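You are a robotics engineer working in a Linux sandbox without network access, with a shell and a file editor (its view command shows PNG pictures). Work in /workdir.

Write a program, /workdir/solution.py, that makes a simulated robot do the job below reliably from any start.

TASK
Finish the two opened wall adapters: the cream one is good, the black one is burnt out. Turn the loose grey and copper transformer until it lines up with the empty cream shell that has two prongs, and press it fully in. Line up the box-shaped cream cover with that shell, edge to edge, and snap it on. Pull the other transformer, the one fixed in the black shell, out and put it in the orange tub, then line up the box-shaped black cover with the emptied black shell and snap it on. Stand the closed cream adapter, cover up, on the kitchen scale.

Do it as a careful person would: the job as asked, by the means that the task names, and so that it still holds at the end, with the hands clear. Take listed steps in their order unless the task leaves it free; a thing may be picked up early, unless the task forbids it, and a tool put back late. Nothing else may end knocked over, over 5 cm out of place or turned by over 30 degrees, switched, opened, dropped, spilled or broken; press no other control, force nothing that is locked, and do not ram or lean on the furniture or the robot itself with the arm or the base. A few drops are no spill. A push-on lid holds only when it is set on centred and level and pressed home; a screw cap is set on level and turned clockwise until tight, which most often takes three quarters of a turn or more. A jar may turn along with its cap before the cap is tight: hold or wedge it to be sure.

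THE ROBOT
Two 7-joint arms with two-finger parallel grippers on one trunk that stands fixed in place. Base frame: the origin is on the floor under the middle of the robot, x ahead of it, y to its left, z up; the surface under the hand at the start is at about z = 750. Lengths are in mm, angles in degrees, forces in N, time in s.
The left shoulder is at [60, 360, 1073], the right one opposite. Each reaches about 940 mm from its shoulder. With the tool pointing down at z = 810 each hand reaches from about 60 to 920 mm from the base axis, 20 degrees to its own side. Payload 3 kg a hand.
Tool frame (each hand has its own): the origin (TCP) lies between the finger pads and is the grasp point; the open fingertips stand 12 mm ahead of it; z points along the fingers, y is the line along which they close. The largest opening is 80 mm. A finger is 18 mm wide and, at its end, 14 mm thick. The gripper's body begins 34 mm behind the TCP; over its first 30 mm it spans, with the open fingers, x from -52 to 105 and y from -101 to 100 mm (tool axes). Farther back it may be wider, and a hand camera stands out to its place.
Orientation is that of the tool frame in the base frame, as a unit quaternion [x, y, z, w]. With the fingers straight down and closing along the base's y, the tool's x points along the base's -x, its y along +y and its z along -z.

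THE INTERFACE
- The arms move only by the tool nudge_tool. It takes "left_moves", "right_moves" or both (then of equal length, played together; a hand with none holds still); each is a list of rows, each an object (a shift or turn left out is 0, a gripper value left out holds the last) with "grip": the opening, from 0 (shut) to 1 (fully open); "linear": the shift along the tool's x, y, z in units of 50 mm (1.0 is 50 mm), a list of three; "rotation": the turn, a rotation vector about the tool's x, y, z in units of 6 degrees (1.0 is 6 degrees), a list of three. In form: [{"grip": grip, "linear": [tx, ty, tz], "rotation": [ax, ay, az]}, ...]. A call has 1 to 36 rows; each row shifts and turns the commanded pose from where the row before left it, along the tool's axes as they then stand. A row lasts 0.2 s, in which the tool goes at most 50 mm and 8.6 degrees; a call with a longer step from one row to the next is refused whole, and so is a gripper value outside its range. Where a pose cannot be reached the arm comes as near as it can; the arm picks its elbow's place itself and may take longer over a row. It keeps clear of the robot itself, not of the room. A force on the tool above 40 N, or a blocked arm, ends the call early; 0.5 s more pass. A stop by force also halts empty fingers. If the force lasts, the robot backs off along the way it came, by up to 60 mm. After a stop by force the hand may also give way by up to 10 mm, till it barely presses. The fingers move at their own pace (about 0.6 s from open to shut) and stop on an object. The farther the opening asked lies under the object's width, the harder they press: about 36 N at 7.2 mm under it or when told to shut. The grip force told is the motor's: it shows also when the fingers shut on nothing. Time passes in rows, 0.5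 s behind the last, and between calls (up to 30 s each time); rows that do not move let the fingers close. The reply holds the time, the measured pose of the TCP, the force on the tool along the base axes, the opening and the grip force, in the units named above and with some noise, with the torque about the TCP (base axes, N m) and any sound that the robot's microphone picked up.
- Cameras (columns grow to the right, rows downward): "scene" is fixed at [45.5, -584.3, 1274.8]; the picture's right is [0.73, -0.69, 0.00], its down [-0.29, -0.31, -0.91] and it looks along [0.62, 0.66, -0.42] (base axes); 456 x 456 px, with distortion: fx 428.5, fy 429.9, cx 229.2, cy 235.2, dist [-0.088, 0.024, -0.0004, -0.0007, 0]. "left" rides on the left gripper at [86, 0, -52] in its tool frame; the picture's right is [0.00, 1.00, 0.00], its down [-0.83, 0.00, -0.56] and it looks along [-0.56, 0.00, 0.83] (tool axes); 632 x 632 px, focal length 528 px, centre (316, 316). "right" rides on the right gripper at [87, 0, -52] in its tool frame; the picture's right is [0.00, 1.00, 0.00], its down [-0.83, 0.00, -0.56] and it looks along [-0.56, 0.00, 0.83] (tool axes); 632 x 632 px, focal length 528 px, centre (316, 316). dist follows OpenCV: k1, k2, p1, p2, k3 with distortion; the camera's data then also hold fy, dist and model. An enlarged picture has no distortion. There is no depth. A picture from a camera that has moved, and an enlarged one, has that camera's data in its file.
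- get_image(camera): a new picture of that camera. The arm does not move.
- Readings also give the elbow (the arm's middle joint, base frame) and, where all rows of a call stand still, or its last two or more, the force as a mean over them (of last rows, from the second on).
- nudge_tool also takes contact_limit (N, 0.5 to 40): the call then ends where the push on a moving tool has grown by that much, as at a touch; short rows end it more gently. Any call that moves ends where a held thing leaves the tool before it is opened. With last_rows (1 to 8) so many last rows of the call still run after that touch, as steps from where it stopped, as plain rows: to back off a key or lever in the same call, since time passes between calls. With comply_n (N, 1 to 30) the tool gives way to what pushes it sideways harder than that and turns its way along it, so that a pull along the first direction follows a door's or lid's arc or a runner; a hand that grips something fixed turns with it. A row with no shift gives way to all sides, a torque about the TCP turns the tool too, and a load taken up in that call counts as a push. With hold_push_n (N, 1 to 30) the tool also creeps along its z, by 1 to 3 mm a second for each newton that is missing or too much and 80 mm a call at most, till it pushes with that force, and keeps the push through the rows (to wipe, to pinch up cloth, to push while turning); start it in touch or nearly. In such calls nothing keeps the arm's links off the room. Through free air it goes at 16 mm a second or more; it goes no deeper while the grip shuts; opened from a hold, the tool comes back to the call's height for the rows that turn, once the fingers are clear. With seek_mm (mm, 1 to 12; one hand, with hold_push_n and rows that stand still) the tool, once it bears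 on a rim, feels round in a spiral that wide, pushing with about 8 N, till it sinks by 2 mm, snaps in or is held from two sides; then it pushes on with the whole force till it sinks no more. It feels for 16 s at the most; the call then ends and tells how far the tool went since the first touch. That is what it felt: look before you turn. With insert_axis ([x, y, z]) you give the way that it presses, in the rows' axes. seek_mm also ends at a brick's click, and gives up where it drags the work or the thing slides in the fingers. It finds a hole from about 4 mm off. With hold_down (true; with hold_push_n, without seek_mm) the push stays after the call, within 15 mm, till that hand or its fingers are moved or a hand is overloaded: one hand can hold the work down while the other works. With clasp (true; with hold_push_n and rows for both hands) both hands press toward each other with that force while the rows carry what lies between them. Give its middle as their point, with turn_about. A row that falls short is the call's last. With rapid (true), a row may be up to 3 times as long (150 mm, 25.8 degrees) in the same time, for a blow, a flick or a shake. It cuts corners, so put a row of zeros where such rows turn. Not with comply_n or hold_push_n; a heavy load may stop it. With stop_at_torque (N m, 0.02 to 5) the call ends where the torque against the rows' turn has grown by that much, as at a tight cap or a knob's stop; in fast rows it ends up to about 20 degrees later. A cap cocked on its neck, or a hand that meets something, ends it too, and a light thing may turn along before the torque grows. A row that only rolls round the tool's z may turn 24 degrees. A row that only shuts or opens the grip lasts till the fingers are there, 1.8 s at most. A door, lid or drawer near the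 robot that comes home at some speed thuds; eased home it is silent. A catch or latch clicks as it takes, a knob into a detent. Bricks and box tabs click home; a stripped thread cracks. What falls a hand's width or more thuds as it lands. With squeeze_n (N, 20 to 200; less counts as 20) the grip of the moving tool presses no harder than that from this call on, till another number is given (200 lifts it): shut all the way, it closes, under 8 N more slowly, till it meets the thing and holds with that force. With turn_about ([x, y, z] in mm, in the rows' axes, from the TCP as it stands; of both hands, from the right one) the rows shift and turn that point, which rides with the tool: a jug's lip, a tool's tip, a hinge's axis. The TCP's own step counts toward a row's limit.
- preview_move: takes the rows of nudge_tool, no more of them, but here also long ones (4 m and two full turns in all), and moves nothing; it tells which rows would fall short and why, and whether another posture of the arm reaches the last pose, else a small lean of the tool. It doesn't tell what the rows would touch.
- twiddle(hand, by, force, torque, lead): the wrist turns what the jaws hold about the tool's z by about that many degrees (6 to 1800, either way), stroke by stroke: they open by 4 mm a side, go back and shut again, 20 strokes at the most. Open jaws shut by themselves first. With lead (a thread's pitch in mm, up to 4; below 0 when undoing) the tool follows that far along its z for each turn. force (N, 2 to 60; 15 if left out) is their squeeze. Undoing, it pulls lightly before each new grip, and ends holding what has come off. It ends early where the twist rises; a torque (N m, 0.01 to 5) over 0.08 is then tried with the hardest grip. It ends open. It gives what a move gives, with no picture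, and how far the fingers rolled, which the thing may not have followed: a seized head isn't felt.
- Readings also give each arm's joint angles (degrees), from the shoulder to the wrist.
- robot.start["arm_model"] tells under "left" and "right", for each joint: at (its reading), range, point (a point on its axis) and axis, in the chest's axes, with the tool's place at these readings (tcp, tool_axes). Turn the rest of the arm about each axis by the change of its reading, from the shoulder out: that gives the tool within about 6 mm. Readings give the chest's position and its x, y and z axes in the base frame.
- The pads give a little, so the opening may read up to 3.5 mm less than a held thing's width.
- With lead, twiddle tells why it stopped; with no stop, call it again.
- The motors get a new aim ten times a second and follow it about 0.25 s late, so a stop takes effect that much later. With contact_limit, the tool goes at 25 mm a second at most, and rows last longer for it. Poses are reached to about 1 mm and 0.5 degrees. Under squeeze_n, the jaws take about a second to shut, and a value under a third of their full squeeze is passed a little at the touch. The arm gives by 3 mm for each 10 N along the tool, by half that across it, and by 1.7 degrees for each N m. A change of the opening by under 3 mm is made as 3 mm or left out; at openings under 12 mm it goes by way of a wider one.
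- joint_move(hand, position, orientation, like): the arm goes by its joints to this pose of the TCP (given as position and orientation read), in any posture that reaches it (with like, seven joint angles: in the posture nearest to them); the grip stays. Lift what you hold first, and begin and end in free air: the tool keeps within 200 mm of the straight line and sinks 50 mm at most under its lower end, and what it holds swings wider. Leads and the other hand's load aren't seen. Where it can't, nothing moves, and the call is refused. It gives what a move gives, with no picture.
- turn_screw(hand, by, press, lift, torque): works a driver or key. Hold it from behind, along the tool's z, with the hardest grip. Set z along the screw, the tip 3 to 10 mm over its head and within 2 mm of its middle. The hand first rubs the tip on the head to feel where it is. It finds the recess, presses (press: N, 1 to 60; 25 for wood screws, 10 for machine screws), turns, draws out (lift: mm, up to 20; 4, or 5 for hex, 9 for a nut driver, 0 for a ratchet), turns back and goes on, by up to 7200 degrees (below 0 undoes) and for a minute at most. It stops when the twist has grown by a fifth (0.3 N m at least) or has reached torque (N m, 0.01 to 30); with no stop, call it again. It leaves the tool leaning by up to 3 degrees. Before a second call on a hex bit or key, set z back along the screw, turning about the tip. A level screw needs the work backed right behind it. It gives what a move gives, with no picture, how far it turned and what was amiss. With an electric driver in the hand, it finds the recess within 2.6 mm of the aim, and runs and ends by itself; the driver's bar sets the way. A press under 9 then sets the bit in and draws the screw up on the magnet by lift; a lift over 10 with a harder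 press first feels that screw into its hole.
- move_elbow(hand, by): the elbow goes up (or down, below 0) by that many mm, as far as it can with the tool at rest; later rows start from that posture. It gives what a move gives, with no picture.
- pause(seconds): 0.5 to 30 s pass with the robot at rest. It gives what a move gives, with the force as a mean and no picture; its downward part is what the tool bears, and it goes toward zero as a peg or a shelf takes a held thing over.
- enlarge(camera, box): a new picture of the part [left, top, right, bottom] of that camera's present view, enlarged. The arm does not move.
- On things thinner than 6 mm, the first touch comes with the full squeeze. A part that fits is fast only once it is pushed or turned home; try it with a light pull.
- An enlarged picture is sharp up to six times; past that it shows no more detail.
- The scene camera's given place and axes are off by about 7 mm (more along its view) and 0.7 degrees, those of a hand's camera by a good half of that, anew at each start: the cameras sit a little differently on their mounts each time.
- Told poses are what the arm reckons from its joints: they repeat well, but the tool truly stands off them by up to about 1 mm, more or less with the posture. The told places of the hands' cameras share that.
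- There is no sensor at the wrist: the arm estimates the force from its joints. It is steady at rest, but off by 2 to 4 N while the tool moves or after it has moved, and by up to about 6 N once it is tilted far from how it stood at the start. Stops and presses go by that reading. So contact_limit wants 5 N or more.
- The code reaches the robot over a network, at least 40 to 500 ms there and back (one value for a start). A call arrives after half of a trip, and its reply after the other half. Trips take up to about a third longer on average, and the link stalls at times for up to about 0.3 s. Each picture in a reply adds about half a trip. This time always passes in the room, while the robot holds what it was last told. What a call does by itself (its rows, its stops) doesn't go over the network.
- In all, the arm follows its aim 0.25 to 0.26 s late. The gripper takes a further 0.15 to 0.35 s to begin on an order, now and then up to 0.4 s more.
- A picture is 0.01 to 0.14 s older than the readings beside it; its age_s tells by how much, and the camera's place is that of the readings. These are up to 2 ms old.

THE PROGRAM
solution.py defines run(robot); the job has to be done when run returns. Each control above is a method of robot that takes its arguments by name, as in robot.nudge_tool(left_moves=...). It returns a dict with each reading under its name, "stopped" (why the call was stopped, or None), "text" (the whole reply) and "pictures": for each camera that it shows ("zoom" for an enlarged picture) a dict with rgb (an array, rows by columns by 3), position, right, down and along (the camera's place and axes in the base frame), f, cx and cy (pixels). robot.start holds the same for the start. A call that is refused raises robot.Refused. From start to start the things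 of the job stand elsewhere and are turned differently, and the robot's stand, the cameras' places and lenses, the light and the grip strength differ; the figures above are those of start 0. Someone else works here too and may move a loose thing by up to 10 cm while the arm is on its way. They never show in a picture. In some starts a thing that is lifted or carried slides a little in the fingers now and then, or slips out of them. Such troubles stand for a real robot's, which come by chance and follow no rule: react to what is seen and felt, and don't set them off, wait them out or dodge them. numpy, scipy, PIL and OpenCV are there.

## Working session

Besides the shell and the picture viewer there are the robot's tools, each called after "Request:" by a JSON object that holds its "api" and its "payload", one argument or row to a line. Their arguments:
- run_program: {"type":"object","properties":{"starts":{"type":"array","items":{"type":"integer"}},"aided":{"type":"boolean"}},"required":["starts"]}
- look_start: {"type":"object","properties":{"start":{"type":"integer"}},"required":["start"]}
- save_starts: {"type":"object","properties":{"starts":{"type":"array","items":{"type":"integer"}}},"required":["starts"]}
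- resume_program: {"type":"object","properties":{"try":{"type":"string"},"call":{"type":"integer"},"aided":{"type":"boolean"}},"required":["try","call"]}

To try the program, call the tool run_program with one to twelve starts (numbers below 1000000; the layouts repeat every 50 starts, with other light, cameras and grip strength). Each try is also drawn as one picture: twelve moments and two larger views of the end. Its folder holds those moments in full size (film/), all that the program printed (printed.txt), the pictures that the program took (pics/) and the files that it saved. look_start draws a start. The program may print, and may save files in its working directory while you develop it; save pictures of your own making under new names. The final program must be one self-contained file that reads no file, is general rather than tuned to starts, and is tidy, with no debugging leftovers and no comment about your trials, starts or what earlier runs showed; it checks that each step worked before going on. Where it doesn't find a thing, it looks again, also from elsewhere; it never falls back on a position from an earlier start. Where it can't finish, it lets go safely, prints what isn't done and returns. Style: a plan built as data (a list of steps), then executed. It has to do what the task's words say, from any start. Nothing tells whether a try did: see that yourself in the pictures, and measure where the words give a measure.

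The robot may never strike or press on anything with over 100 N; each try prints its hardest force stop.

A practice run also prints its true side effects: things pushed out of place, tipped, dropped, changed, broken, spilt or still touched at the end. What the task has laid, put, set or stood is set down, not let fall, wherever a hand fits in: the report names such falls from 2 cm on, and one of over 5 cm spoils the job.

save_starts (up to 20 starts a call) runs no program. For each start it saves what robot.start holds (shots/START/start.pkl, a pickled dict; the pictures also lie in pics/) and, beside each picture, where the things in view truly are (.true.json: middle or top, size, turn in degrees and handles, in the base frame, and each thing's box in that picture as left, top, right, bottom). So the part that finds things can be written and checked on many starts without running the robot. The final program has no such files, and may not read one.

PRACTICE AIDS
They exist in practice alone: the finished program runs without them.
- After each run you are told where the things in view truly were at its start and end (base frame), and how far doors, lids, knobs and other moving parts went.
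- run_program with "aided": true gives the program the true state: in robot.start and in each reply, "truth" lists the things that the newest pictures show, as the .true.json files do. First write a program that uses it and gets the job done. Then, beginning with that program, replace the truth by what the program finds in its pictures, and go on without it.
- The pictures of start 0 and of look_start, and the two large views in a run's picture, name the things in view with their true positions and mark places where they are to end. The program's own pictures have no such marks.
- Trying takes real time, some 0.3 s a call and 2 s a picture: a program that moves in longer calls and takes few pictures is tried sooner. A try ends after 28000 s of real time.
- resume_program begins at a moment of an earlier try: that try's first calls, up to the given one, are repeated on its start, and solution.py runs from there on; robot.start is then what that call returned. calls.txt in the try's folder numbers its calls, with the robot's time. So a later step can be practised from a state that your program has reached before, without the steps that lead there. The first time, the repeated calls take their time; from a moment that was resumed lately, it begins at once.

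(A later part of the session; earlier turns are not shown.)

```bash
cd /workdir; cat src/f_worker.py
```

```text
# ------------------------------------------------------------------------------------- handling

HOVER = 65.0   # the hand looks at a thing from this far behind its grasp
SURVEY = [(430, 400, 30), (430, 140, 30), (600, 130, 15), (590, 390, 15)]   # camera x, y and tilt
TUMBLES = [(0, 0, 0, x, y, 0) for x in (0, -18, 18) for y in (0, -18, 18)]
SLIDES = np.array(list(itertools.product((0, -10, 10), (0, 10), (0, -20, 20))))


class Worker:
    """Looks for things, picks them up, sets them down and presses them."""

    def __init__(self, robot):
        self.arms = Arms(robot)
        self.bench = Bench()
        self.survey_views = []

    # Moving about

    def travel(self, hand, goal):
        """Move to a pose over the top of everything, after the other hand has made way."""
        other = self.arms.other(hand)
        if not other.load and goal is not hand.rest:
            self.rest(other)
        points = gripper_frame(80)
        floor = TABLE + CLUTTER_HEIGHT * np.maximum(self.bench.clutter, not hand.load)
        if hand.load:
            outline = box_frame(list(zip(hand.load.shape.low, hand.load.shape.high)))
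            points = np.vstack([gripper_frame(round(hand.opening)), transform(invert(hand.hold), outline)])
        heights = widened(np.maximum(self.bench.heights(hand.load), floor).astype(np.float32), 12) + 18
        path = hand.path(goal, 15)
        lifts = np.array([depth_in(heights, transform(pose, points)) for pose in path])
        level = max(pose[2, 3] + lift for pose, lift in zip(path, lifts)) if lifts.max() > 0 else TABLE
        if level > hand.pose[2, 3] + 2:
            hand.move(shift(z=level - hand.pose[2, 3]) @ hand.pose)
        drop = max(0.0, level - goal[2, 3])
        hand.move(shift(z=drop) @ goal)
        if drop > 2 and hand.move(goal, touch=10):
            hand.move(shift(z=drop) @ goal)
            raise Trouble("the hand met something on its way down")

    def rest(self, hand):
        if not within(hand.pose, hand.rest, 30, 10):
            self.travel(hand, hand.rest)

    def view_from(self, hand, pose):
        if not hand.load and hand.opening < 79:
            hand.set_opening(80)
        self.travel(hand, pose)
        return hand.look()

    # Finding things

    def survey(self):
        """Pictures of the whole bench, one after another."""
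        for hand in self.arms.hands:
            for x, y, tilt in SURVEY:
                camera = shift(x, -hand.side * y, TABLE + 450)
                yield hand, self.view_from(hand, camera @ pointing_down(0, tilt) @ shift(*-hand.lens[:3, 3]))

    def overlooks(self, thing, distance):
        """Pictures from above a thing's last place, one after another and from different sides."""
        hands = [hand for hand in self.arms.hands if hand.load] or self.arms.hands
        point = [*thing.pose[:2, 3], TABLE + 20]
        options = [(hand.strain(pose) + ((tilt - 30) / 25) ** 2 + abs(roll - hand.roll(hand.pose)) / 300, hand, pose)
                   for hand in hands for roll in range(-60, 181, 30) for tilt in (30, 15, 0)
                   for pose in [hand.facing(point, distance, roll, tilt)]]
        for _ in range(2):
            cost, hand, pose = min(options, key=lambda option: option[0], default=(np.inf, None, None))
            if cost == np.inf:
                return
            yield self.view_from(hand, pose)
            options = [option for option in options if apart(option[2], pose)[1] > 80]

    def recognise(self, view, thing):
        """Find a thing in a picture, at its last pose or standing near it; tells whether it is there."""
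        others = self.bench.others(thing)
        freedoms = ALL_FREEDOMS if thing.propped else ON_TABLE
        match = examine_both_ways(view, thing.shape, thing.pose, others, doubt=0.03, fine=freedoms)
        if match.visible < 0.25 or match.score < thing.enough - 0.1:
            match = None
        if not (thing.tipped or thing.propped) and (not match or match.score < thing.enough + 0.1):
            for lead in search([view], thing.shape, shift(z=TABLE), others)[:1]:
                found = examine(view, thing.shape, lead.pose, others)
                if (lead.score > thing.enough and within(found.pose, thing.pose, 140, 181)
                        and (not match or found.score > match.score + 0.03)):
                    match = found
        if match:
            thing.pose = match.pose
        return bool(match)

    def recognise_anyhow(self, views, thing):
        """Find a thing that may lie anywhere and on any side; tells whether it is there."""
        shape, others = thing.shape, self.bench.others(thing)
        leads = [lead for rest in shape.rests[:None if thing.loose else 1]
                 for lead in search(views, shape, shift(z=TABLE) @ rest, others, masked=False)
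                 if not self.bench.is_another(thing, lead.pose)]
        leads.sort(key=lambda lead: -lead.score)
        matches = [explore(shape, lead, others, TUMBLES, good=0.85) for lead in leads[:4]]
        match = max(matches, key=lambda match: match.score * min(1.0, 0.3 + 0.8 * match.visible), default=None)
        if not match or match.score < thing.enough - 0.05:
            return False
        flat = examine(match.view, shape, self.bench.settled(thing, match.pose), others)
        thing.propped = flat.score < match.score - 0.05
        thing.pose = match.pose if thing.propped else flat.pose
        return True

    def adjust(self, view, thing):
        """Follow a small shift of a thing that may be half hidden."""
        match = examine(view, thing.shape, thing.pose, self.bench.others(thing), ranges=(3.0, 3.0, 3.0))
        if match.score > thing.enough:
            thing.pose = match.pose

    def find(self, thing):
        """Look for a thing from above its last place and then all over; gives the picture that shows it."""
        views = []
        for view in self.overlooks(thing, 360):
            if not thing.astray and self.recognise(view, thing):
                return view
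            views.append(view)
        thing.astray = True
        if not any(hand.load for hand in self.arms.hands):
            for view, other in itertools.product(views[:1], self.bench.things.values()):
                if other.loose and not other.astray and within(other.pose, thing.pose, 170, 181):
                    self.recognise(view, other)
            for pictures in (views, (view for _, view in self.survey())):
                if self.recognise_anyhow(list(pictures), thing):
                    for view in self.overlooks(thing, 170 if thing.loose else 360):
                        if self.recognise_anyhow([view], thing):
                            thing.astray = False
                            return view
        raise Trouble(f"the {thing.name} is not to be seen")

    def check_load(self, hand, view):
        """Measure how the held thing sits in the fingers, if the picture shows it clearly."""
        thing = hand.load
        others = self.bench.others(thing)
        x, y, z = hand.pose[:3, :3].T
        sliding = np.block([[x, 0, 0, 0], [z, 0, 0, 0], [0, 0, 0, y]])
        unmoved = examine(view, thing.shape, thing.pose, others, coarse=sliding, fine=ALL_FREEDOMS,
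                          ranges=(2.0, 2.0, 3.0))
        match = explore(thing.shape, unmoved, others, SLIDES @ sliding, thing.enough + 0.1, coarse=sliding)
        if match.score < thing.enough:
            match = unmoved
        if match.score > thing.enough - 0.1:
            thing.pose, hand.hold = match.pose, invert(match.pose) @ hand.pose

    # Choosing grasps and places

    def judge(self, thing):
        """A function that gives the cost of putting a hand's gripper at a pose by this thing."""
        heights = widened(self.bench.heights(thing), 4)

        def cost(hand, tool, opening):
            if lean(tool) < 110:
                return np.inf
            strain = max(hand.strain(tool), hand.strain(tool @ shift(z=-HOVER)))
            if strain == np.inf:
                return strain
            points = transform(tool, gripper_frame(round(opening)))
            if max(depth_in(heights, points - step * tool[:3, 2]) for step in (0, 25)) > -2:
                return np.inf
            cluttered = under(self.bench.clutter, points[points[:, 2] < TABLE + CLUTTER_HEIGHT]).any()
            return strain + 3 * cluttered + ((180 - lean(tool)) / 20) ** 2

        return cost

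    def ways(self, thing):
        return list(itertools.product(self.arms.hands, thing.grasps))

    def way_costs(self, thing, places, ways):
        """For each (cost, pose) of a thing and each (hand, grasp), the cost of holding it there that way."""
        cost = self.judge(thing)
        return np.array([[extra + cost(hand, pose @ grasp.hold, grasp.opening) for hand, grasp in ways]
                         for extra, pose in places]).reshape(len(places), len(ways))

    def open_places(self, thing, rest):
        """Places on the table for a thing lying on one of its sides."""
        return [(cost, shift(*point) @ turn(z=yaw) @ rest)
                for cost, point in self.bench.open_spots(thing)[:10 if thing.tipped else 30]
                for yaw in range(0, 360, 30)]

    def stopovers(self, thing, goal):
        """Places on the table from which a new grasp gets a thing to its goal."""
        ways = self.ways(thing)
        onward = self.way_costs(thing, goal.poses(), ways).min(0, initial=np.inf)
        places = self.open_places(thing, thing.rest)
        costs = self.way_costs(thing, places, list(itertools.compress(ways, onward < np.inf)))
        costs = (costs + onward[onward < np.inf]).min(1, initial=np.inf)
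        return Goal([(cost, pose) for cost, (_, pose) in zip(costs, places) if cost < np.inf])

    def best_place(self, hand, goal):
        """The place of a goal to which the hand gets its load most easily, or None."""
        cost = self.judge(hand.load)
        options = [(extra + cost(hand, place @ hand.hold, hand.grasp.opening) + hand.effort(place @ hand.hold), place)
                   for extra, place in goal.poses()]
        total, place = min(options, key=lambda option: option[0], default=(np.inf, None))
        return place if total < np.inf else None

    # Picking up and setting down

    def close_on(self, hand, thing, grasp):
        """Look at a thing, go in and shut the fingers on it; False if it lies elsewhere than thought."""
        expected, hand.grasp = thing.pose, grasp
        self.travel(hand, expected @ grasp.hold @ shift(z=-HOVER))
        hand.set_opening(grasp.opening)
        hidden = self.arms.other(hand).load is not thing and not self.recognise(hand.look(), thing)
        if hidden:
            self.find(thing)
        if not within(thing.pose, expected, 10, 8):
            return False
        tool = thing.pose @ grasp.hold
        if hidden:
            self.travel(hand, tool @ shift(z=-HOVER))
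            hand.set_opening(grasp.opening)
        hand.move(tool @ shift(z=-35))
        blocked = hand.move(tool, touch=8)
        if not blocked:
            hand.set_opening(0)
        if blocked or abs(hand.opening - grasp.width) > 6:
            self.withdraw(hand)
            thing.astray = self.arms.other(hand).load is not thing
            raise Trouble(f"the fingers did not get hold of the {thing.name}")
        missed = (invert(tool) @ hand.pose)[:3, 3]
        hand.load, hand.hold = thing, grasp.hold @ shift(missed[0], 0, missed[2])
        thing.pose, thing.propped = hand.pose @ invert(hand.hold), False
        if thing.home is None:
            thing.home = thing.pose
        return True

    def withdraw(self, hand):
        """Open the fingers and back away along them."""
        hand.load = None
        hand.set_opening(hand.grasp.opening)
        hand.move(hand.pose @ shift(z=-HOVER), pace=20)

    def take(self, thing, goal):
        """Grip a thing in the way that best suits its goal; gives the hand, or None to plan anew."""
        ways = self.ways(thing)
        here = self.way_costs(thing, [(0, thing.pose)], ways)[0]
        ways, here = list(itertools.compress(ways, here < np.inf)), here[here < np.inf]
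        if not ways:
            self.drag_free(thing)
            return None
        total = here + self.way_costs(thing, goal.poses(), ways).min(0, initial=np.inf)
        if total.min() == np.inf:
            total = here + self.way_costs(thing, self.stopovers(thing, goal).places, ways).min(0, initial=np.inf)
        if total.min() == np.inf:
            raise Trouble(f"no way was found to get the {thing.name} to its place")
        hand, grasp = ways[total.argmin()]
        return hand if self.close_on(hand, thing, grasp) else None

    def line_up(self, hand, goal):
        """Bring the held thing just over the best place of a goal, by sight; gives that place or None."""
        sighted = not (goal.base and goal.base.loose)
        for _ in range(7):
            place = self.best_place(hand, goal)
            if place is None:
                return None
            tool = place @ hand.hold
            self.travel(hand, shift(z=38) @ tool if sighted else shift(z=60) @ tool @ shift(x=-22))
            view = hand.look()
            self.check_load(hand, view)
            if sighted:
                if within(place @ hand.hold, tool, 4, 4):
                    return place
            else:
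                expected = goal.base.pose
                if not self.recognise(view, goal.base):
                    self.find(goal.base)
                sighted = within(goal.base.pose, expected, 10, 8)
        raise Trouble(f"the {hand.load.name} could not be lined up")

    def lower(self, hand, place, lead_in):
        """Lower the held thing by feel; tells whether it has come to rest at the height of its place."""
        tool, beside = place @ hand.hold, place @ shift(*lead_in) @ hand.hold
        hand.move(shift(z=hand.pose[2, 3] - tool[2, 3]) @ beside)
        touched = (hand.move(shift(z=7) @ beside, touch=7) or hand.move(shift(z=5) @ tool, touch=7)
                   or hand.move(shift(z=-10) @ tool, pace=2, touch=6))
        return touched and abs(hand.load.pose[2, 3] - place[2, 3]) < 4

    def put(self, hand, goal):
        """Set the held thing down at a goal and look at it there; False if this grasp cannot."""
        thing = hand.load
        for _ in range(3):
            place = self.line_up(hand, goal)
            if place is None:
                return False
            if self.lower(hand, place, goal.lead_in):
                self.withdraw(hand)
                thing.pose = place
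                view = hand.look()
                if not self.recognise(view, thing):
                    self.find(thing)
                elif goal.base and goal.base.loose:
                    self.adjust(view, goal.base)
                return True
            hand.move(shift(z=35) @ hand.pose)
        raise Trouble(f"the {thing.name} does not come to rest at the right height")

    def carry(self, thing, goal):
        """Get a thing to a goal, by way of the table where one grasp does not do."""
        for _ in range(6):
            hand = next((hand for hand in self.arms.hands if hand.load is thing), None) or self.take(thing, goal)
            if hand is None:
                continue
            if self.put(hand, goal):
                return
            if not self.put(hand, self.stopovers(thing, goal)):
                break
        raise Trouble(f"the {thing.name} could not be brought to its place")

    def standing(self, name):
        """The named thing, after it has been found and stood up again if it had fallen."""
        thing = self.bench.things[name]
        if thing.astray:
            self.find(thing)
        upright, on_end = thing.shape.rests[:2]
        for _ in range(4):
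            if not thing.tipped:
                return thing
            places = self.open_places(thing, upright)
            if thing.shape.side_down(thing.pose) > 2:
                places += [(cost + 5, pose) for cost, pose in self.open_places(thing, on_end)]
            self.carry(thing, Goal(places))
        raise Trouble(f"the {name} could not be stood up")

    def let_down(self, hand):
        """Lower the held thing where it is until it rests on something, and release it."""
        thing = hand.load
        gap = transform(thing.pose, thing.shape.corners)[:, 2].min() - TABLE
        hand.move(shift(z=-gap - 15) @ hand.pose, pace=4, touch=6)
        self.withdraw(hand)
        thing.astray = True

    def free_hands(self):
        """Set down whatever is held."""
        for hand in self.arms.hands:
            try:
                if hand.load:
                    self.put(hand, Goal(self.open_places(hand.load, hand.load.rest)))
            finally:
                if hand.load:
                    self.let_down(hand)

    # Working with shut fingers

    def touch_top(self, thing):
        """Rest the shut fingertips on the middle of a thing; gives the hand and its force reading before."""
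        cost = self.judge(thing)
        top = shift(*transform(thing.pose, thing.shape.middle)[:2],
                    transform(thing.pose, thing.shape.corners)[:, 2].max() + 12.5)
        tools = [top @ pointing_down(heading(thing.pose) + yaw) for yaw in range(0, 360, 90)]
        options = [(cost(hand, tool, 0) + apart(hand.pose, tool)[1] / 90 + apart(hand.pose, tool)[0] / 200, hand, tool)
                   for hand in self.arms.hands for tool in tools]
        total, hand, tool = min(options, key=lambda option: option[0])
        if total == np.inf:
            raise Trouble(f"the top of the {thing.name} is out of reach")
        self.travel(hand, shift(z=25) @ tool)
        hand.set_opening(0)
        hand.move(shift(z=8) @ tool)
        unloaded = hand.force
        if not hand.move(shift(z=-8) @ tool, pace=2, touch=6) or abs(hand.pose[2, 3] - tool[2, 3]) > 4:
            hand.move(shift(z=HOVER) @ tool)
            thing.astray = True
            raise Trouble(f"the top of the {thing.name} was not felt where it should be")
        return hand, unloaded

    def press(self, thing, slide, snapped):
        """Slide a thing a little by its top and press it down, harder and harder, until it has snapped home.

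        The arm is steered against its drift under the load. At full force it feels round in a small circle.
        """
        hand, unloaded = self.touch_top(thing)
        spot = hand.pose[:2, 3] + slide
        stages = [(spot, force) for force in (7, 7, 11, 15, 19, 23, 27, 30, 32, 32)]
        stages += [(spot + 2.5 * np.array([np.cos(a), np.sin(a)]), 32) for a in np.arange(9) * np.pi / 4]
        for aim, force in stages:
            if snapped() and force > 15:
                break
            felt = hand.force - unloaded
            step = [*aim - hand.pose[:2, 3] + felt[:2] / 4, max((felt[2] - force) / 2.8, -4)]
            hand.move(shift(*step) @ hand.pose, touch=30)
        hand.move(shift(z=HOVER) @ hand.pose, pace=10)

    def drag_free(self, thing):
        """Slide a thing that the fingers cannot get round into the open, by its top."""
        room = self.bench.room(thing)
        outline = transform(thing.pose, box_frame(list(zip(thing.shape.low, thing.shape.high))))
        ways = [length * np.array([np.cos(a), np.sin(a), 0]) for length in (50, 90) for a in np.arange(16) * np.pi / 8]
        ways = [way for way in ways if all(under(room, outline + f * way).min() > 2 for f in (0.3, 0.6, 1))]
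        inside = [cv2.pointPolygonTest(self.bench.work_area, thing.pose[:2, 3] + way[:2], True) for way in ways]
        places = [((np.linalg.norm(way) - depth) / 50, shift(*0.8 * way) @ thing.pose)
                  for way, depth in zip(ways, inside)]
        costs = self.way_costs(thing, places, self.ways(thing)).min(1, initial=np.inf)
        if costs.min(initial=np.inf) == np.inf:
            raise Trouble(f"the fingers cannot get round the {thing.name}")
        way = ways[costs.argmin()]
        hand, _ = self.touch_top(thing)
        hand.move(shift(*way) @ hand.pose, pace=6)
        hand.move(shift(z=HOVER) @ hand.pose)
        thing.pose = shift(*way) @ thing.pose
        self.find(thing)
```

```bash
cd /workdir; cat src/g_job.py src/z_dev.py; cat build.sh lg.sh mv.sh ed.py
```

```text
# ------------------------------------------------------------------------------------------ job

def identify(views, names, others):
    """Share the best matches out among the named things, so that no two claim the same object."""
    matches = sorted([(match, row) for row, thing in enumerate(map(new_thing, names))
                      for match in search(views, thing.shape, shift(z=TABLE), others) if match.score >= thing.enough],
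                     key=lambda pair: -pair[0].score)
    sites, claims = [], {}
    for match, row in matches:
        column = next((i for i, site in enumerate(sites) if within(site, match.pose, 40, 181)), len(sites))
        sites[column:column + 1] = sites[column:column + 1] or [match.pose]
        claims.setdefault((row, column), match)
    scores = np.zeros((len(names), len(sites)))
    for key, match in claims.items():
        scores[key] = match.score
    return {names[row]: claims[row, column].pose
            for row, column in zip(*linear_sum_assignment(scores, maximize=True)) if (row, column) in claims}


def find_things(worker, groups):
    """Find each group of things in turn in pictures of the whole bench."""
    bench = worker.bench
    bench.things.clear()
    worker.survey_views = list(worker.survey())
    for names in groups:
        found = identify([view for _, view in worker.survey_views], names, bench.others())
        for name in names:
            if name not in found:
                raise Trouble(f"the {name} is not to be seen")
            bench.add(name, found[name])


def map_bench(worker):
    """With the cameras checked, measure the things again in the first pictures, and map the clutter."""
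    bench = worker.bench
    for hand, view in worker.survey_views:
        view.remount(hand.mount)
    for thing in bench.things.values():
        matches = [examine_both_ways(view, thing.shape, thing.pose, bench.others(thing), ranges=(12.0, 12.0, 5.0))
                   for _, view in worker.survey_views]
        best = max(matches, key=lambda match: match.score * min(1.0, 0.3 + 0.8 * match.visible))
        if best.score > thing.enough and best.visible > 0.5:
            thing.pose = best.pose
    for _, view in worker.survey_views:
        bench.note_clutter(view)
    loose = [thing.pose[:2, 3] for thing in bench.things.values() if thing.loose]
    bench.work_area = cv2.convexHull(np.array(loose, np.float32))


# Distance, wrist roll, tilt and sideways shift of the views that check a camera.
STANDS = [(170, -70, 0, 0), (300, -10, 25, -105), (300, -10, 25, 105), (230, 50, -10, 0), (160, 110, 10, 0),
          (220, 170, 20, 0)]


def check_camera(worker, hand, thing):
    """Learn how a hand's camera sits on its mount, from all round one thing."""
    hand, thing = getattr(worker.arms, hand), worker.bench.things[thing]
    hand.mount = np.eye(4)
    worker.find(thing)
    point = thing.pose[:3, 3] + [0, 0, 25]
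    poses = [hand.facing(point, *stand) @ shift(y=aside) for *stand, aside in STANDS]
    views = [worker.view_from(hand, pose) for pose in poses if hand.strain(pose) < np.inf]
    mount, pose, misfit = calibrated(views, thing.shape, thing.pose, worker.bench.others(thing))
    if misfit > 1.0 or not within(mount, np.eye(4), 18, 3):
        raise Trouble(f"the pictures of the {thing.name} do not agree")
    hand.mount, thing.pose = mount, pose


def snap_on(worker, part, base, seat, lead_in, whole):
    """Set a part on its seat, check that it lies true, and press it until it snaps."""
    bench = worker.bench

    def snapped():
        return "snap" in worker.arms.sounds

    if whole not in bench.things:
        part, base = bench.things[part], bench.things[base]
        if not snapped():
            part, base = worker.standing(part.name), worker.standing(base.name)
            worker.carry(part, Goal([(0, seat)], base, lead_in))
            if not within(part.pose, base.pose @ seat, 4.5, 3.5):
                raise Trouble(f"the {part.name} does not lie true on the {base.name}")
            miss = (base.pose @ seat - part.pose)[:2, 3]
            worker.press(part, miss * (np.linalg.norm(miss) > 1.3), snapped)
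        if not snapped():
            part.astray = True
            raise Trouble(f"the {part.name} did not snap home")
        bench.add(whole, base.pose, instead_of=(part, base))
    worker.find(bench.things[whole])


HOLDING = Grasp(shift(0, -14, 17) @ pointing_down(90, -28), 62, 80)   # both in the open adapter's frame
PULLING = Grasp(shift(0, 10, 39) @ pointing_down(90, 55), 45, 64)
OFF_SEAT = shift(2, -7)


def pulling_costs(worker, adapter, poses):
    """How hard it is, at each pose of the adapter, for one hand to hold its shell while the other pulls."""
    cost = worker.judge(adapter)
    return [sum(cost(hand, pose @ grasp.hold, grasp.opening)
                for hand, grasp in zip(worker.arms.hands, (HOLDING, PULLING))) for pose in poses]


def pulling_places(worker, adapter):
    spots = [(0, adapter.pose[:3, 3])] + [(2 + extra, point) for extra, point in worker.bench.open_spots(adapter)]
    places = [(extra + abs(yaw + 55) / 30, shift(*point[:2], TABLE) @ turn(z=yaw))
              for extra, point in spots for yaw in range(-55, 0, 15)]
    costs = pulling_costs(worker, adapter, [pose for _, pose in places])
    return [(extra + cost, pose) for (extra, pose), cost in zip(places, costs) if cost < np.inf]


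def pull_apart(worker, adapter):
    """Hold the shell down with one hand, pull the transformer out of its seat, and rest it beside that."""
    holder, puller = worker.arms.hands
    if not worker.close_on(holder, adapter, HOLDING):
        raise Trouble(f"the {adapter.name} has moved")
    standing = adapter.pose
    try:
        if not worker.close_on(puller, adapter, PULLING):
            raise Trouble(f"the {adapter.name} has moved")
        unloaded, slack = holder.force[2], puller.force[2]
        holder.move(shift(z=-4) @ holder.pose, touch=30)
        for _ in range(20):
            if "pop" in worker.arms.sounds or slack - puller.force[2] > 33:
                break
            if holder.force[2] - unloaded < 29:
                holder.move(shift(z=-1) @ holder.pose, touch=30)
            puller.move(shift(z=1.2) @ puller.pose, touch=30)
        if "pop" not in worker.arms.sounds:
            raise Trouble("the transformer did not come loose")
        beside = standing @ OFF_SEAT @ puller.hold
        puller.move(shift(z=6) @ beside, touch=15)
        puller.move(shift(z=-6) @ beside, pace=2, touch=6)
    finally:
        for hand in (puller, holder):
            if hand.load:
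                worker.withdraw(hand)
        adapter.pose = standing


def pull_out(worker, whole, part, base):
    """Stand the open adapter where both hands reach it, and pull its transformer loose."""
    bench = worker.bench
    if whole in bench.things:
        adapter = bench.things[whole]
        if "pop" not in worker.arms.sounds:
            worker.find(adapter)
            worker.standing(whole)
            if not (-60 < heading(adapter.pose) < 0 and pulling_costs(worker, adapter, [adapter.pose])[0] < 16):
                worker.carry(adapter, Goal(pulling_places(worker, adapter)))
            pull_apart(worker, adapter)
        bench.add(base, adapter.pose, instead_of=[adapter])
        bench.add(part, adapter.pose @ OFF_SEAT @ TRANSFORMER_SEAT)
    worker.find(bench.things[part])


def put_in_tub(worker, thing, tub):
    """Set a thing on a free part of the tub's floor."""
    bench = worker.bench
    thing, tub = bench.things[thing], bench.things[tub]

    def inside():
        x, y, z = transform(invert(tub.pose) @ thing.pose, thing.shape.middle)
        return abs(x) < 70 and abs(y) < 87 and z < 50

    if thing.astray:
        worker.find(thing)
    bench.note_clutter(worker.find(tub))
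    graspable = worker.way_costs(thing, [(0, thing.pose)], worker.ways(thing)).min() < np.inf
    if graspable or not inside():
        footprint = np.array(list(itertools.product(range(-36, 37, 4), range(-36, 37, 4), [0])), float)
        spots = [shift(x, y, TUB_FLOOR) for x in (-30, -15, 0, 15, 30) for y in (-45, -22, 0, 22, 45)]
        costs = [80 * under(bench.clutter, transform(tub.pose @ spot, footprint)).mean()
                 + np.linalg.norm(spot[:2, 3]) / 40 for spot in spots]
        worker.carry(thing, Goal([(cost, spot @ turn(z=yaw) @ thing.rest) for cost, spot in zip(costs, spots)
                                  for yaw in range(0, 360, 90)], tub))
        worker.find(tub)
    if not inside():
        raise Trouble(f"the {thing.name} is not in the {tub.name}")


def put_back(worker, thing):
    """Return a thing to where it stood before it was worked on."""
    thing = worker.standing(thing)
    if not within(thing.pose, thing.home, 20, 12):
        worker.carry(thing, Goal([(0, thing.home)]))
    if not within(thing.pose, thing.home, 20, 12):
        raise Trouble(f"the {thing.name} is not back in its place")


def weigh(worker, thing, scale):
    """Stand a thing on the middle of the scale's pan."""
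    thing, scale = worker.standing(thing), worker.bench.things[scale]
    worker.find(scale)
    worker.carry(thing, Goal([(0, SCALE_PAN @ turn(z=yaw)) for yaw in range(0, 360, 15)], scale))
    worker.find(scale)
    if thing.tipped or not within(thing.pose, scale.pose @ SCALE_PAN, 20, 181):
        raise Trouble(f"the {thing.name} is not on the middle of the {scale.name}")


def clear_hands(worker):
    for hand in worker.arms.hands:
        worker.rest(hand)


@dataclass(frozen=True)
class Step:
    words: str
    action: object
    arguments: dict = field(default_factory=dict)


PLAN = [
    Step("find the things", find_things, dict(groups=[
        ["tub", "scale", "open black adapter", "loose transformer", "cream cover", "cream shell"], ["black cover"]])),
    Step("check the left camera", check_camera, dict(hand="left", thing="black cover")),
    Step("check the right camera", check_camera, dict(hand="right", thing="cream cover")),
    Step("map the bench", map_bench),
    Step("press the loose transformer into the cream shell", snap_on,
         dict(part="loose transformer", base="cream shell", seat=TRANSFORMER_SEAT, lead_in=(1.8, -2.5), whole="open cream adapter")),
    Step("snap the cream cover on", snap_on,
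         dict(part="cream cover", base="open cream adapter", seat=COVER_SEAT, lead_in=(-1.5, 1.0), whole="cream adapter")),
    Step("pull the transformer out of the black shell", pull_out,
         dict(whole="open black adapter", part="burnt transformer", base="black shell")),
    Step("put that transformer in the orange tub", put_in_tub, dict(thing="burnt transformer", tub="tub")),
    Step("snap the black cover on", snap_on,
         dict(part="black cover", base="black shell", seat=COVER_SEAT, lead_in=(0, 0), whole="black adapter")),
    Step("stand the black adapter as it stood", put_back, dict(thing="black adapter")),
    Step("stand the cream adapter on the scale", weigh, dict(thing="cream adapter", scale="scale")),
    Step("take the hands away", clear_hands),
]
ATTEMPTS = 7


def perform(worker, step):
    """Carry out one step, trying again after trouble; tells whether it is done."""
    worker.arms.sounds = ""
    for _ in range(ATTEMPTS):
        try:
            worker.free_hands()
            step.action(worker, **step.arguments)
            return True
        except Trouble as trouble:
            print(f"Trouble ({step.words}): {trouble}.")
    return False


def let_go(worker):
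    """Lower anything still held until it rests, release it, and take the hands away."""
    for hand in worker.arms.hands:
        try:
            if hand.load:
                worker.let_down(hand)
            worker.rest(hand)
        except Trouble as trouble:
            print(f"Trouble (let go): {trouble}.")


def run(robot):
    worker = Worker(robot)
    for number, step in enumerate(PLAN):
        if not perform(worker, step):
            let_go(worker)
            print("Not done: " + "; ".join(step.words for step in PLAN[number:]) + ".")
            return
    print("All steps are done.")


# ================================ development hooks (not in the final program)
import pickle as _pk, time as _tm, traceback as _tb, builtins as _bi
_log = None; _S = dict(n=0, pic=0, truth=None, W=None, t=0)
def L(*a):
    _bi.print('[%d]' % _S['n'], *a, file=_log, flush=True)
def _f(p):
    return '(%.1f %.1f %.1f y%.1f l%.1f)' % (*p[:3, 3], heading(p), min(lean(p), 180 - lean(p)))
def _truth_pose(thing):
    n = thing.name; o = []
    for x in _S['truth'] or []:
        if 'centre' not in x or 'yaw' not in x: continue
        P = shift(*x['centre']) @ turn(z=x['yaw'])
        if 'transformer' in n and x['name'] == 'adapter transformer': o.append((P @ shift(3, -8, -19), x['tilt']))
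        elif 'cover' in n and x['name'] == 'adapter cover': o.append((P @ shift(z=-15), x['tilt']))
        elif ('shell' in n or 'adapter' in n) and x['name'] == 'wall adapter': o.append((P @ shift(8, -6.5, -11), x['tilt']))
        elif n == 'tub' and x['name'] == 'copper tub': o.append((P @ shift(z=-32), x['tilt']))
        elif n == 'scale' and x['name'] == 'kitchen scale': o.append((P @ shift(z=-9), x['tilt']))
    if not o: return ''
    if thing.tipped:
        m = transform(thing.pose, thing.shape.middle)
        return 'TRUE ' + str([(x['centre'], x['yaw'], x['tilt']) for x in _S['truth'] if 'adapter' in x['name'] and 'centre' in x and np.linalg.norm(m - x['centre']) < 40]) + ' mid %s' % m.round(1)
    P, t = min(o, key=lambda q: apart(q[0], thing.pose)[0]); e = invert(P) @ thing.pose
    return 'ERR(%.1f %.1f %.1f y%.1f) tilt%s' % (*e[:3, 3], heading(e), t)
_call = Arms.call
def call(self, control, **kw):
    r = _call(self, control, **kw); _S['n'] += 1
    if control == 'get_image': _S['truth'] = r.get('truth')
    else:
        _S['t'] = r.get('time')
        ex = [l[:170] for l in r['text'].split('\n') if not l.startswith(('left_', 'right_', 'time', 'chest')) and 'joints allow' not in l and 'so far' not in l]
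        h = self.left if 'left_moves' in kw else self.right; rows = kw.get(h.name + '_moves', [])
        L('   ', h.name[0], len(rows), kw.get('contact_limit', ''), _f(h.pose), 'F', h.force.round(1).tolist(), 'w', h.opening, 'j7', r[h.name + '_joint angles'][6], ex or '')
    return r
Arms.call = call
_look = Hand.look
def look(self):
    v = _look(self); _S['pic'] += 1; v.number = _S['pic']
    _pk.dump(dict(rgb=v.rgb.astype(np.uint8), focal=v.focal, centre=v.centre, told=v.told, tool=v.tool, opening=v.opening, mount=self.mount, truth=_S['truth'], hand=self.name,
                  things={n: t.pose for n, t in _S['W'].bench.things.items()}, load=self.load and self.load.name), open('v%03d.pkl' % v.number, 'wb'))
    L('  look', self.name, 'v%03d' % v.number)
    return v
Hand.look = look
_examine = examine; _scores = []
def examine(*a, **k):
    m = _examine(*a, **k); _scores.append('%.2f/%.1f' % (m.score, m.visible)); return m
_rec = Worker.recognise
def recognise(self, view, thing, *a, **k):
    _scores.clear(); t = _tm.time(); before = thing.pose; ok = _rec(self, view, thing, *a, **k)
    L('  REC v%03d' % view.number, thing.name, ok, _f(thing.pose), 'moved %.1f %.1f' % apart(before, thing.pose), _truth_pose(thing), ' '.join(_scores[:12]), '%.1fs' % (_tm.time() - t)); return ok
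Worker.recognise = recognise
_any = Worker.recognise_anyhow
def recognise_anyhow(self, views, thing):
    _scores.clear(); t = _tm.time(); ok = _any(self, views, thing)
    L('  ANY', [v.number for v in views], thing.name, ok, _f(thing.pose), 'side', thing.shape.side_down(thing.pose), 'lean %.0f' % lean(thing.pose), 'propped', thing.propped, _truth_pose(thing), ' '.join(sorted(_scores)[::-1][:5]), 'flat', _scores[-1:], '%.1fs' % (_tm.time() - t)); return ok
Worker.recognise_anyhow = recognise_anyhow
_chk = Worker.check_load
def check_load(self, hand, view):
    _scores.clear(); before = hand.load.pose; thing = hand.load
    try: return _chk(self, hand, view)
    finally:
        e = invert(before) @ thing.pose
        L('  LOAD v%03d' % view.number, thing.name, 'change', e[:3, 3].round(1), rotation_vector(e).round(1), _truth_pose(thing), ' '.join(_scores[:12]))
Worker.check_load = check_load
_cal = calibrated
def calibrated(*a):
    r = _cal(*a); L('  CAL', len(a[0]), r[0][:3, 3].round(1), rotation_vector(r[0]).round(2), _f(r[1]), 'misfit %.2f' % r[2]); return r
_ident = identify
def identify(*a):
    t = _tm.time(); r = _ident(*a); L('  IDENT', {n: _f(p) for n, p in r.items()}, '%.1fs' % (_tm.time() - t)); return r
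def print(*a):
    L('PRINT', *a); _bi.print(*a)
_perform = perform
def perform(worker, step):
    _S['W'] = worker; L('STEP', step.words, 't', _S['t'], 'cpu %.0f' % _tm.process_time())
    _pk.dump(worker.bench.clutter, open('clutter.pkl', 'wb'))
    return _perform(worker, step)
_run = run
def run(robot):
    global _log
    _log = open('log.txt', 'w'); t = _tm.time()
    try: _run(robot)
    except Exception:
        L(_tb.format_exc()); raise
    _bi.print('calls', _S['n'], 'pics', _S['pic'], 'robot s', _S['t'], 'real s', round(_tm.time() - t))
#!/bin/sh
cd /workdir
if [ "$1" = final ]; then cat src/[a-y]_*.py > solution.py; else cat src/[a-z]_*.py > solution.py; fi
python -c "import solution" && wc -l solution.py
#!/bin/sh
# log without the motion lines
grep -v '^\[[0-9]*\]     \|  look ' /workdir/runs/$1*/log.txt | cut -c1-${2:-190}
#!/bin/sh
awk -F'[][]' -v a=$2 -v b=$3 '$2>=a && $2<=b' /workdir/runs/$1*/log.txt | sed 's/stopped in row \([0-9]*\) ([a-z]* hand)/STOP\1/; s/the force on the tool changed by as much as was asked; the commanded pose now lies on the row.s line, as far [a-z ]*/touch/' | cut -c1-${4:-170}
def sub(f, a, b):
    f = f if '/' in f else __import__('glob').glob(f'/workdir/src/{f}_*.py')[0]
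    s = open(f).read(); assert s.count(a) == 1, (f, s.count(a), a); open(f, 'w').write(s.replace(a, b))
def between(f, a, b, new):
    """Replace from the start of a up to the start of b."""
    f = __import__('glob').glob(f'/workdir/src/{f}_*.py')[0]
    s = open(f).read(); assert s.count(a) == 1, (f, s.count(a), a)
    i = s.index(a); j = s.index(b, i + 1) if b else len(s)
    open(f, 'w').write(s[:i] + new + s[j:])
```

```bash
cd /workdir; ./lg.sh 026_start12 200 | sed -n 1,70p
```

```text
[0] STEP find the things t 0 cpu 0
[18]   IDENT {'tub': '(778.0 254.9 750.0 y92.3 l0.0)', 'scale': '(769.5 44.7 750.0 y-90.0 l0.0)', 'open black adapter': '(551.0 22.0 750.0 y-90.4 l0.0)', 'loose transformer': '(575.7 -239.7 750.0 y-30
[18]   IDENT {'black cover': '(548.2 164.0 750.0 y-89.7 l0.0)'} 30.5s
[18] STEP check the left camera t 23.0 cpu 31
[20]   REC v009 black cover True (546.4 165.4 750.0 y-89.7 l0.0) moved 2.3 0.0 ERR(4.6 -3.6 0.0 y0.3) tilt0 0.82/1.0 0.70/1.0 0.3s
[32]   CAL 6 [ 4.5  2.2 -0.5] [ 0.26 -0.08  0.31] (548.7 169.2 750.0 y-90.1 l0.0) misfit 0.28
[32] STEP check the right camera t 70.5 cpu 31
[35]   REC v016 cream cover True (569.8 -369.7 750.0 y-90.6 l0.0) moved 1.1 0.1 ERR(-0.3 -0.2 0.0 y-0.6) tilt0 0.96/1.0 0.70/1.0 0.1s
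[47]   CAL 6 [ 0.3  0.2 -0.9] [-0.03 -0.05 -0.61] (570.6 -369.5 750.0 y-90.0 l0.0) misfit 0.27
[47] STEP map the bench t 99.0 cpu 32
[47] STEP press the loose transformer into the cream shell t 99.0 cpu 34
[50]   REC v023 loose transformer True (577.7 -241.7 750.0 y-30.7 l0.0) moved 0.8 0.3 ERR(0.7 1.2 0.0 y0.3) tilt0 0.85/0.9 0.68/0.9 0.1s
[56] PRINT Trouble (press the loose transformer into the cream shell): the loose transformer slipped out of the fingers.
[61]   REC v024 cream cover True (570.5 -369.6 750.0 y-90.0 l0.0) moved 0.6 0.1 ERR(-0.4 0.5 0.0 y0.0) tilt0 0.94/1.0 0.69/1.0 0.0s
[61]   ANY [24, 25] loose transformer True (571.4 -284.7 750.0 y-55.1 l0.0) side 0 lean 0 propped False ERR(-1.0 0.9 0.0 y-0.1) tilt0 0.89/0.9 0.85/0.9 0.85/0.9 0.85/0.9 0.85/0.9 flat ['0.85/0.9'] 13.
[63]   ANY [26] loose transformer True (571.6 -284.6 750.0 y-54.9 l0.0) side 0 lean 0 propped False ERR(-0.9 1.2 0.0 y0.1) tilt0 0.86/0.9 0.85/0.9 0.84/0.9 0.80/0.9 0.78/0.9 flat ['0.85/0.9'] 3.8s
[66]   REC v027 loose transformer True (571.8 -284.7 750.0 y-55.0 l0.0) moved 0.2 0.1 ERR(-0.7 1.3 0.0 y0.0) tilt0 0.85/0.9 0.69/0.9 0.1s
[73]   LOAD v028 loose transformer change [-0.3 -0.1 -0. ] [ 0.4 -0.8 -0.2] ERR(-0.2 0.8 -0.4 y-0.5) tilt1 0.54/0.9 0.48/0.9 0.39/0.9 0.49/0.9 0.53/0.9 0.38/0.9 0.51/0.9 0.53/0.9 0.39/0.8 0.22/0.9 0.5
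[73]   REC v028 cream shell True (537.8 -490.7 750.0 y172.4 l0.0) moved 0.7 0.5 ERR(-0.7 -0.9 0.0 y0.4) tilt0 0.88/0.9 0.79/0.8 0.1s
[75]   LOAD v029 loose transformer change [ 0.  -0.8 -0.4] [-0.3  0.   0.3] ERR(-1.0 0.7 -0.5 y0.4) tilt0 0.58/0.9 0.57/0.9 0.42/0.9 0.48/0.9 0.54/0.9 0.44/0.9 0.45/0.9 0.59/0.9 0.42/0.8 0.52/0.9 0.39
[82]   REC v030 loose transformer True (538.4 -490.9 753.0 y172.4 l0.0) moved 0.7 0.0 ERR(-0.3 0.2 -1.0 y0.4) tilt0 0.78/0.9 0.62/0.9 0.1s
[96]   REC v031 open cream adapter True (537.7 -489.6 750.0 y173.2 l0.0) moved 0.7 0.2 ERR(-0.7 -1.1 0.0 y0.2) tilt0 0.89/0.9 0.75/0.9 0.1s
[96] STEP snap the cream cover on t 179.3 cpu 51
[99]   REC v032 cream cover True (570.6 -369.5 750.0 y-90.0 l0.0) moved 0.1 0.0 ERR(-0.5 0.6 0.0 y0.0) tilt0 0.93/1.0 0.74/1.0 0.1s
[106]   LOAD v033 cream cover change [-0.6 -0.5 -0.2] [-0.2 -0.2 -0.2] ERR(-0.1 -0.2 0.2 y-0.6) tilt0 0.80/0.8 0.78/0.8 0.60/0.6 0.55/0.8 0.63/0.8 0.48/0.8 0.54/0.9 0.32/0.8 0.31/0.8 0.29/0.6 0.35/0.8
[106]   REC v033 open cream adapter True (537.7 -490.1 750.0 y173.4 l0.0) moved 0.5 0.2 ERR(-0.8 -0.6 0.0 y0.4) tilt0 0.86/0.8 0.71/0.7 0.1s
[108]   LOAD v034 cream cover change [-0.1 -0.3  0.1] [0.  0.1 0.3] ERR(-1.1 -0.1 0.4 y0.2) tilt1 0.81/0.8 0.82/0.8 0.62/0.6 0.57/0.8 0.58/0.8 0.47/0.8 0.50/0.9 0.82/0.8 0.32/0.8 0.29/0.6 0.39/0.8 0.3
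[115]   REC v035 cream cover True (538.0 -490.7 772.0 y173.1 l0.0) moved 0.7 0.2 ERR(-1.1 0.6 -1.0 y0.1) tilt0 0.82/1.0 0.68/1.0 0.48/0.6 0.44/0.6 0.26/1.0 0.26/1.0 0.28/1.0 0.27/1.0 0.47/0.6 0.5s
[128]   REC v036 cream adapter True (537.9 -489.7 750.0 y173.2 l0.0) moved 0.2 0.3 ERR(-0.9 -1.0 0.0 y0.2) tilt0 0.94/0.9 0.68/0.9 0.1s
[128] STEP pull the transformer out of the black shell t 218.5 cpu 53
[131]   REC v037 open black adapter True (548.6 19.5 750.0 y-90.0 l0.0) moved 1.3 0.1 ERR(0.5 -1.9 0.0 y-0.0) tilt0 0.79/0.9 0.71/0.9 0.1s
[134]   REC v038 open black adapter True (548.5 18.9 750.0 y-90.2 l0.0) moved 0.6 0.2 ERR(1.1 -2.0 0.0 y-0.2) tilt0 0.85/0.9 0.75/0.9 0.1s
[141]   LOAD v039 open black adapter change [ 0.9 -0.5  1. ] [ 0.2 -0.9 -0. ] ERR(0.4 -1.6 1.2 y-0.1) tilt1 0.80/0.9
[148]   REC v040 open black adapter True (549.0 20.2 750.0 y-54.9 l0.0) moved 0.8 0.1 ERR(-0.3 -1.4 0.0 y0.1) tilt0 0.83/0.9 0.70/0.9 0.1s
[152]   REC v041 open black adapter True (550.7 21.6 750.0 y-54.6 l0.0) moved 2.2 0.4 ERR(-0.5 0.8 0.0 y0.4) tilt0 0.63/0.9 0.58/0.9 0.26/0.9 0.22/0.9 0.17/0.8 0.15/0.7 0.06/0.1 0.08/0.1 0.25/0.9 0.6s
[183]   REC v042 burnt transformer True (544.7 13.8 753.0 y-54.7 l0.2) moved 2.5 0.0 ERR(0.1 -1.9 -1.0 y0.3) tilt0 0.85/0.9 0.74/0.8 0.1s
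[183] STEP put that transformer in the orange tub t 293.0 cpu 55
[185]   REC v043 tub True (779.0 259.0 750.0 y-88.1 l0.0) moved 0.2 180.0 ERR(1.0 -1.0 0.0 y-0.1) tilt0 0.81/1.0 0.91/1.0 0.0s
[188]   REC v044 burnt transformer True (544.7 13.9 753.0 y-54.8 l0.2) moved 0.1 0.1 ERR(0.0 -1.8 -1.0 y0.2) tilt0 0.86/0.9 0.72/0.9 0.1s
[196]   LOAD v045 burnt transformer change [0.1 0.7 2.6] [-0.  -2.2 -0.3] ERR(-0.3 -0.4 1.1 y-0.5) tilt2 0.82/0.9
[203]   REC v046 burnt transformer True (757.4 257.6 754.0 y1.8 l0.0) moved 0.7 0.1 ERR(-0.9 -0.4 0.0 y-0.2) tilt0 0.80/0.9 0.65/0.9 0.1s
[206]   REC v047 tub True (778.4 258.8 750.0 y-88.1 l0.0) moved 0.7 0.0 ERR(1.1 -1.7 0.0 y-0.1) tilt0 0.80/1.0 0.79/1.0 0.0s
[206] STEP snap the black cover on t 326.8 cpu 55
[209]   REC v048 black cover True (548.3 168.6 750.0 y-90.1 l0.0) moved 0.4 0.1 ERR(1.4 -1.7 0.0 y-0.1) tilt0 0.84/1.0 0.64/1.0 0.1s
[216]   LOAD v049 black cover change [ 0.8 -0.2  0.9] [ 0.7 -0.6  0.1] ERR(0.8 -1.0 1.2 y0.3) tilt1 0.69/0.8
[216]   REC v049 black shell True (550.6 19.8 750.0 y-55.3 l0.2) moved 1.6 0.6 ERR(-0.2 -1.9 0.0 y-0.3) tilt0 0.73/0.7 0.61/0.7 0.0s
[218]   LOAD v050 black cover change [-0.9 -0.4  0.5] [-0.3  0.4 -0.6] ERR(0.0 -2.3 1.2 y-0.3) tilt0 0.70/0.8
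[225]   REC v051 black cover True (549.5 18.4 772.0 y-55.0 l0.2) moved 1.7 0.3 ERR(-0.1 -3.0 -1.0 y0.0) tilt0 0.77/1.0 0.60/1.0 0.1s
[238]   REC v052 black adapter True (551.1 20.7 750.0 y-54.7 l0.2) moved 1.5 0.2 ERR(0.2 -1.6 0.0 y0.3) tilt0 0.81/0.9 0.58/0.9 0.1s
[238] STEP stand the black adapter as it stood t 362.3 cpu 56
[241]   REC v053 black adapter True (550.7 19.9 750.0 y-54.9 l0.2) moved 0.9 0.2 ERR(0.6 -2.3 0.0 y0.1) tilt0 0.84/0.9 0.57/1.0 0.1s
[248]   LOAD v054 black adapter change [0.6 1.  0.9] [ 0.5 -0.2 -0.2] ERR(0.9 -1.7 1.0 y-0.4) tilt0 0.72/0.7
[255]   REC v055 black adapter True (547.5 20.4 750.0 y-90.6 l0.5) moved 1.0 0.4 ERR(0.6 -2.0 0.0 y-0.6) tilt0 0.80/0.9 0.59/0.9 0.1s
[255] STEP stand the cream adapter on the scale t 380.5 cpu 56
[258]   REC v056 scale True (768.9 49.2 750.0 y-90.0 l0.0) moved 0.8 0.2 ERR(0.8 -1.1 0.0 y0.0) tilt0 0.79/1.0 0.75/1.0 0.0s
[262]   REC v057 cream adapter True (537.9 -489.9 750.0 y172.9 l0.0) moved 0.1 0.3 ERR(-1.0 -0.8 0.0 y-0.1) tilt0 0.81/0.9 0.62/1.0 0.1s
[269]   LOAD v058 cream adapter change [-0.  0.  0.] [ 0. -0. -0.] ERR(-29.3 235.2 57.0 y-134.4) tilt0 0.33/0.7 0.34/0.7 0.23/0.6 0.52/0.5 0.13/0.9 0.02/0.8 0.25/0.9 0.35/0.7 0.19/0.6 0.53/0.5 0.11/0.
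[276]   LOAD v059 cream adapter change [ 0. -0.  0.] [-0. -0.  0.] ERR(-28.2 237.0 56.8 y-135.0) tilt0 0.34/0.8 0.34/0.8 0.06/0.7 0.48/0.5 0.17/0.9 0.07/0.9 0.40/0.8 0.34/0.7 0.14/0.7 0.50/0.5 0.09/0.
[283]   LOAD v060 cream adapter change [-0.  0.  0.] [ 0. -0. -0.] ERR(-27.6 237.8 56.5 y-135.1) tilt0 0.34/0.8 0.32/0.8 0.13/0.7 0.55/0.5 0.17/0.9 0.04/0.9 0.41/0.8 0.35/0.7 0.14/0.7 0.51/0.5 0.08/0.
[288] PRINT Trouble (stand the cream adapter on the scale): the cream adapter does not come to rest at the right height.
[292]   LOAD v061 cream adapter change [0. 0. 0.] [ 0. -0.  0.] ERR(151.5 30.7 38.0 y-150.3) tilt0 0.51/0.8 0.50/0.8 0.52/0.7 0.63/0.5 0.53/0.9 0.46/0.9 0.50/0.8 0.51/0.7 0.37/0.6 0.57/0.5 0.50/0.9 0.
[299]   LOAD v062 cream adapter change [0.7 4.2 2.9] [22.7 -0.3  0.5] TRUE [([580.0, -131.0, 821.0], 120.0, 0)] mid [ 584.9 -127.1  815.1] 0.52/0.8 0.50/0.8 0.51/0.7 0.66/0.5 0.54/0.8 0.50/0.9 0.54/0.
[301]   LOAD v063 cream adapter change [ -0.5  -4.4 -10.5] [-14.7   0.4   0.4] TRUE [([577.0, -137.0, 817.0], 149.0, 23)] mid [ 579.5 -131.7  802.3] 0.42/0.5 0.53/0.4 0.61/0.8 0.58/0.5 0.42/0.8 0.45/0
[304] PRINT Trouble (stand the cream adapter on the scale): the cream adapter slipped out of the fingers.
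[309]   REC v064 black adapter True (550.0 22.0 750.0 y-90.0 l0.5) moved 2.9 0.6 ERR(-1.0 0.5 0.0 y-0.0) tilt0 0.80/0.9 0.63/0.8 0.1s
[309]   ANY [64, 65] cream adapter True (578.9 -130.9 730.0 y149.4 l0.9) side 0 lean 1 propped True ERR(151.9 29.4 -20.0 y-120.6) tilt0 0.90/0.9 0.87/0.9 0.84/0.9 0.80/0.9 0.80/0.9 flat ['0.66/0.9'] 8
[311]   ANY [66] cream adapter True (585.3 -116.5 750.3 y-34.8 l18.8) side 0 lean 19 propped True TRUE [([579.0, -130.0, 765.0], 149.0, 0)] mid [ 585.  -124.9  775. ] 0.64/0.9 0.63/0.9 0.57/1.0 0.56/1
[314]   REC v067 cream adapter False (585.3 -116.5 750.3 y-34.8 l18.8) moved 0.0 0.0 TRUE [([579.0, -130.0, 765.0], 149.0, 0)] mid [ 585.  -124.9  775. ] 0.41/1.0 0.43/0.9 0.1s
[317]   REC v068 cream adapter True (581.0 -117.7 746.2 y148.1 l15.4) moved 6.0 177.6 TRUE [([579.0, -130.0, 765.0], 149.0, 0)] mid [ 580.4 -124.6  771.3] 0.61/0.9 0.79/0.9 0.1s
[320]   REC v069 cream adapter False (581.0 -117.7 746.2 y148.1 l15.4) moved 0.0 0.0 TRUE [([579.0, -130.0, 765.0], 149.0, 0)] mid [ 580.4 -124.6  771.3] 0.49/0.9 0.50/0.9 0.1s
```

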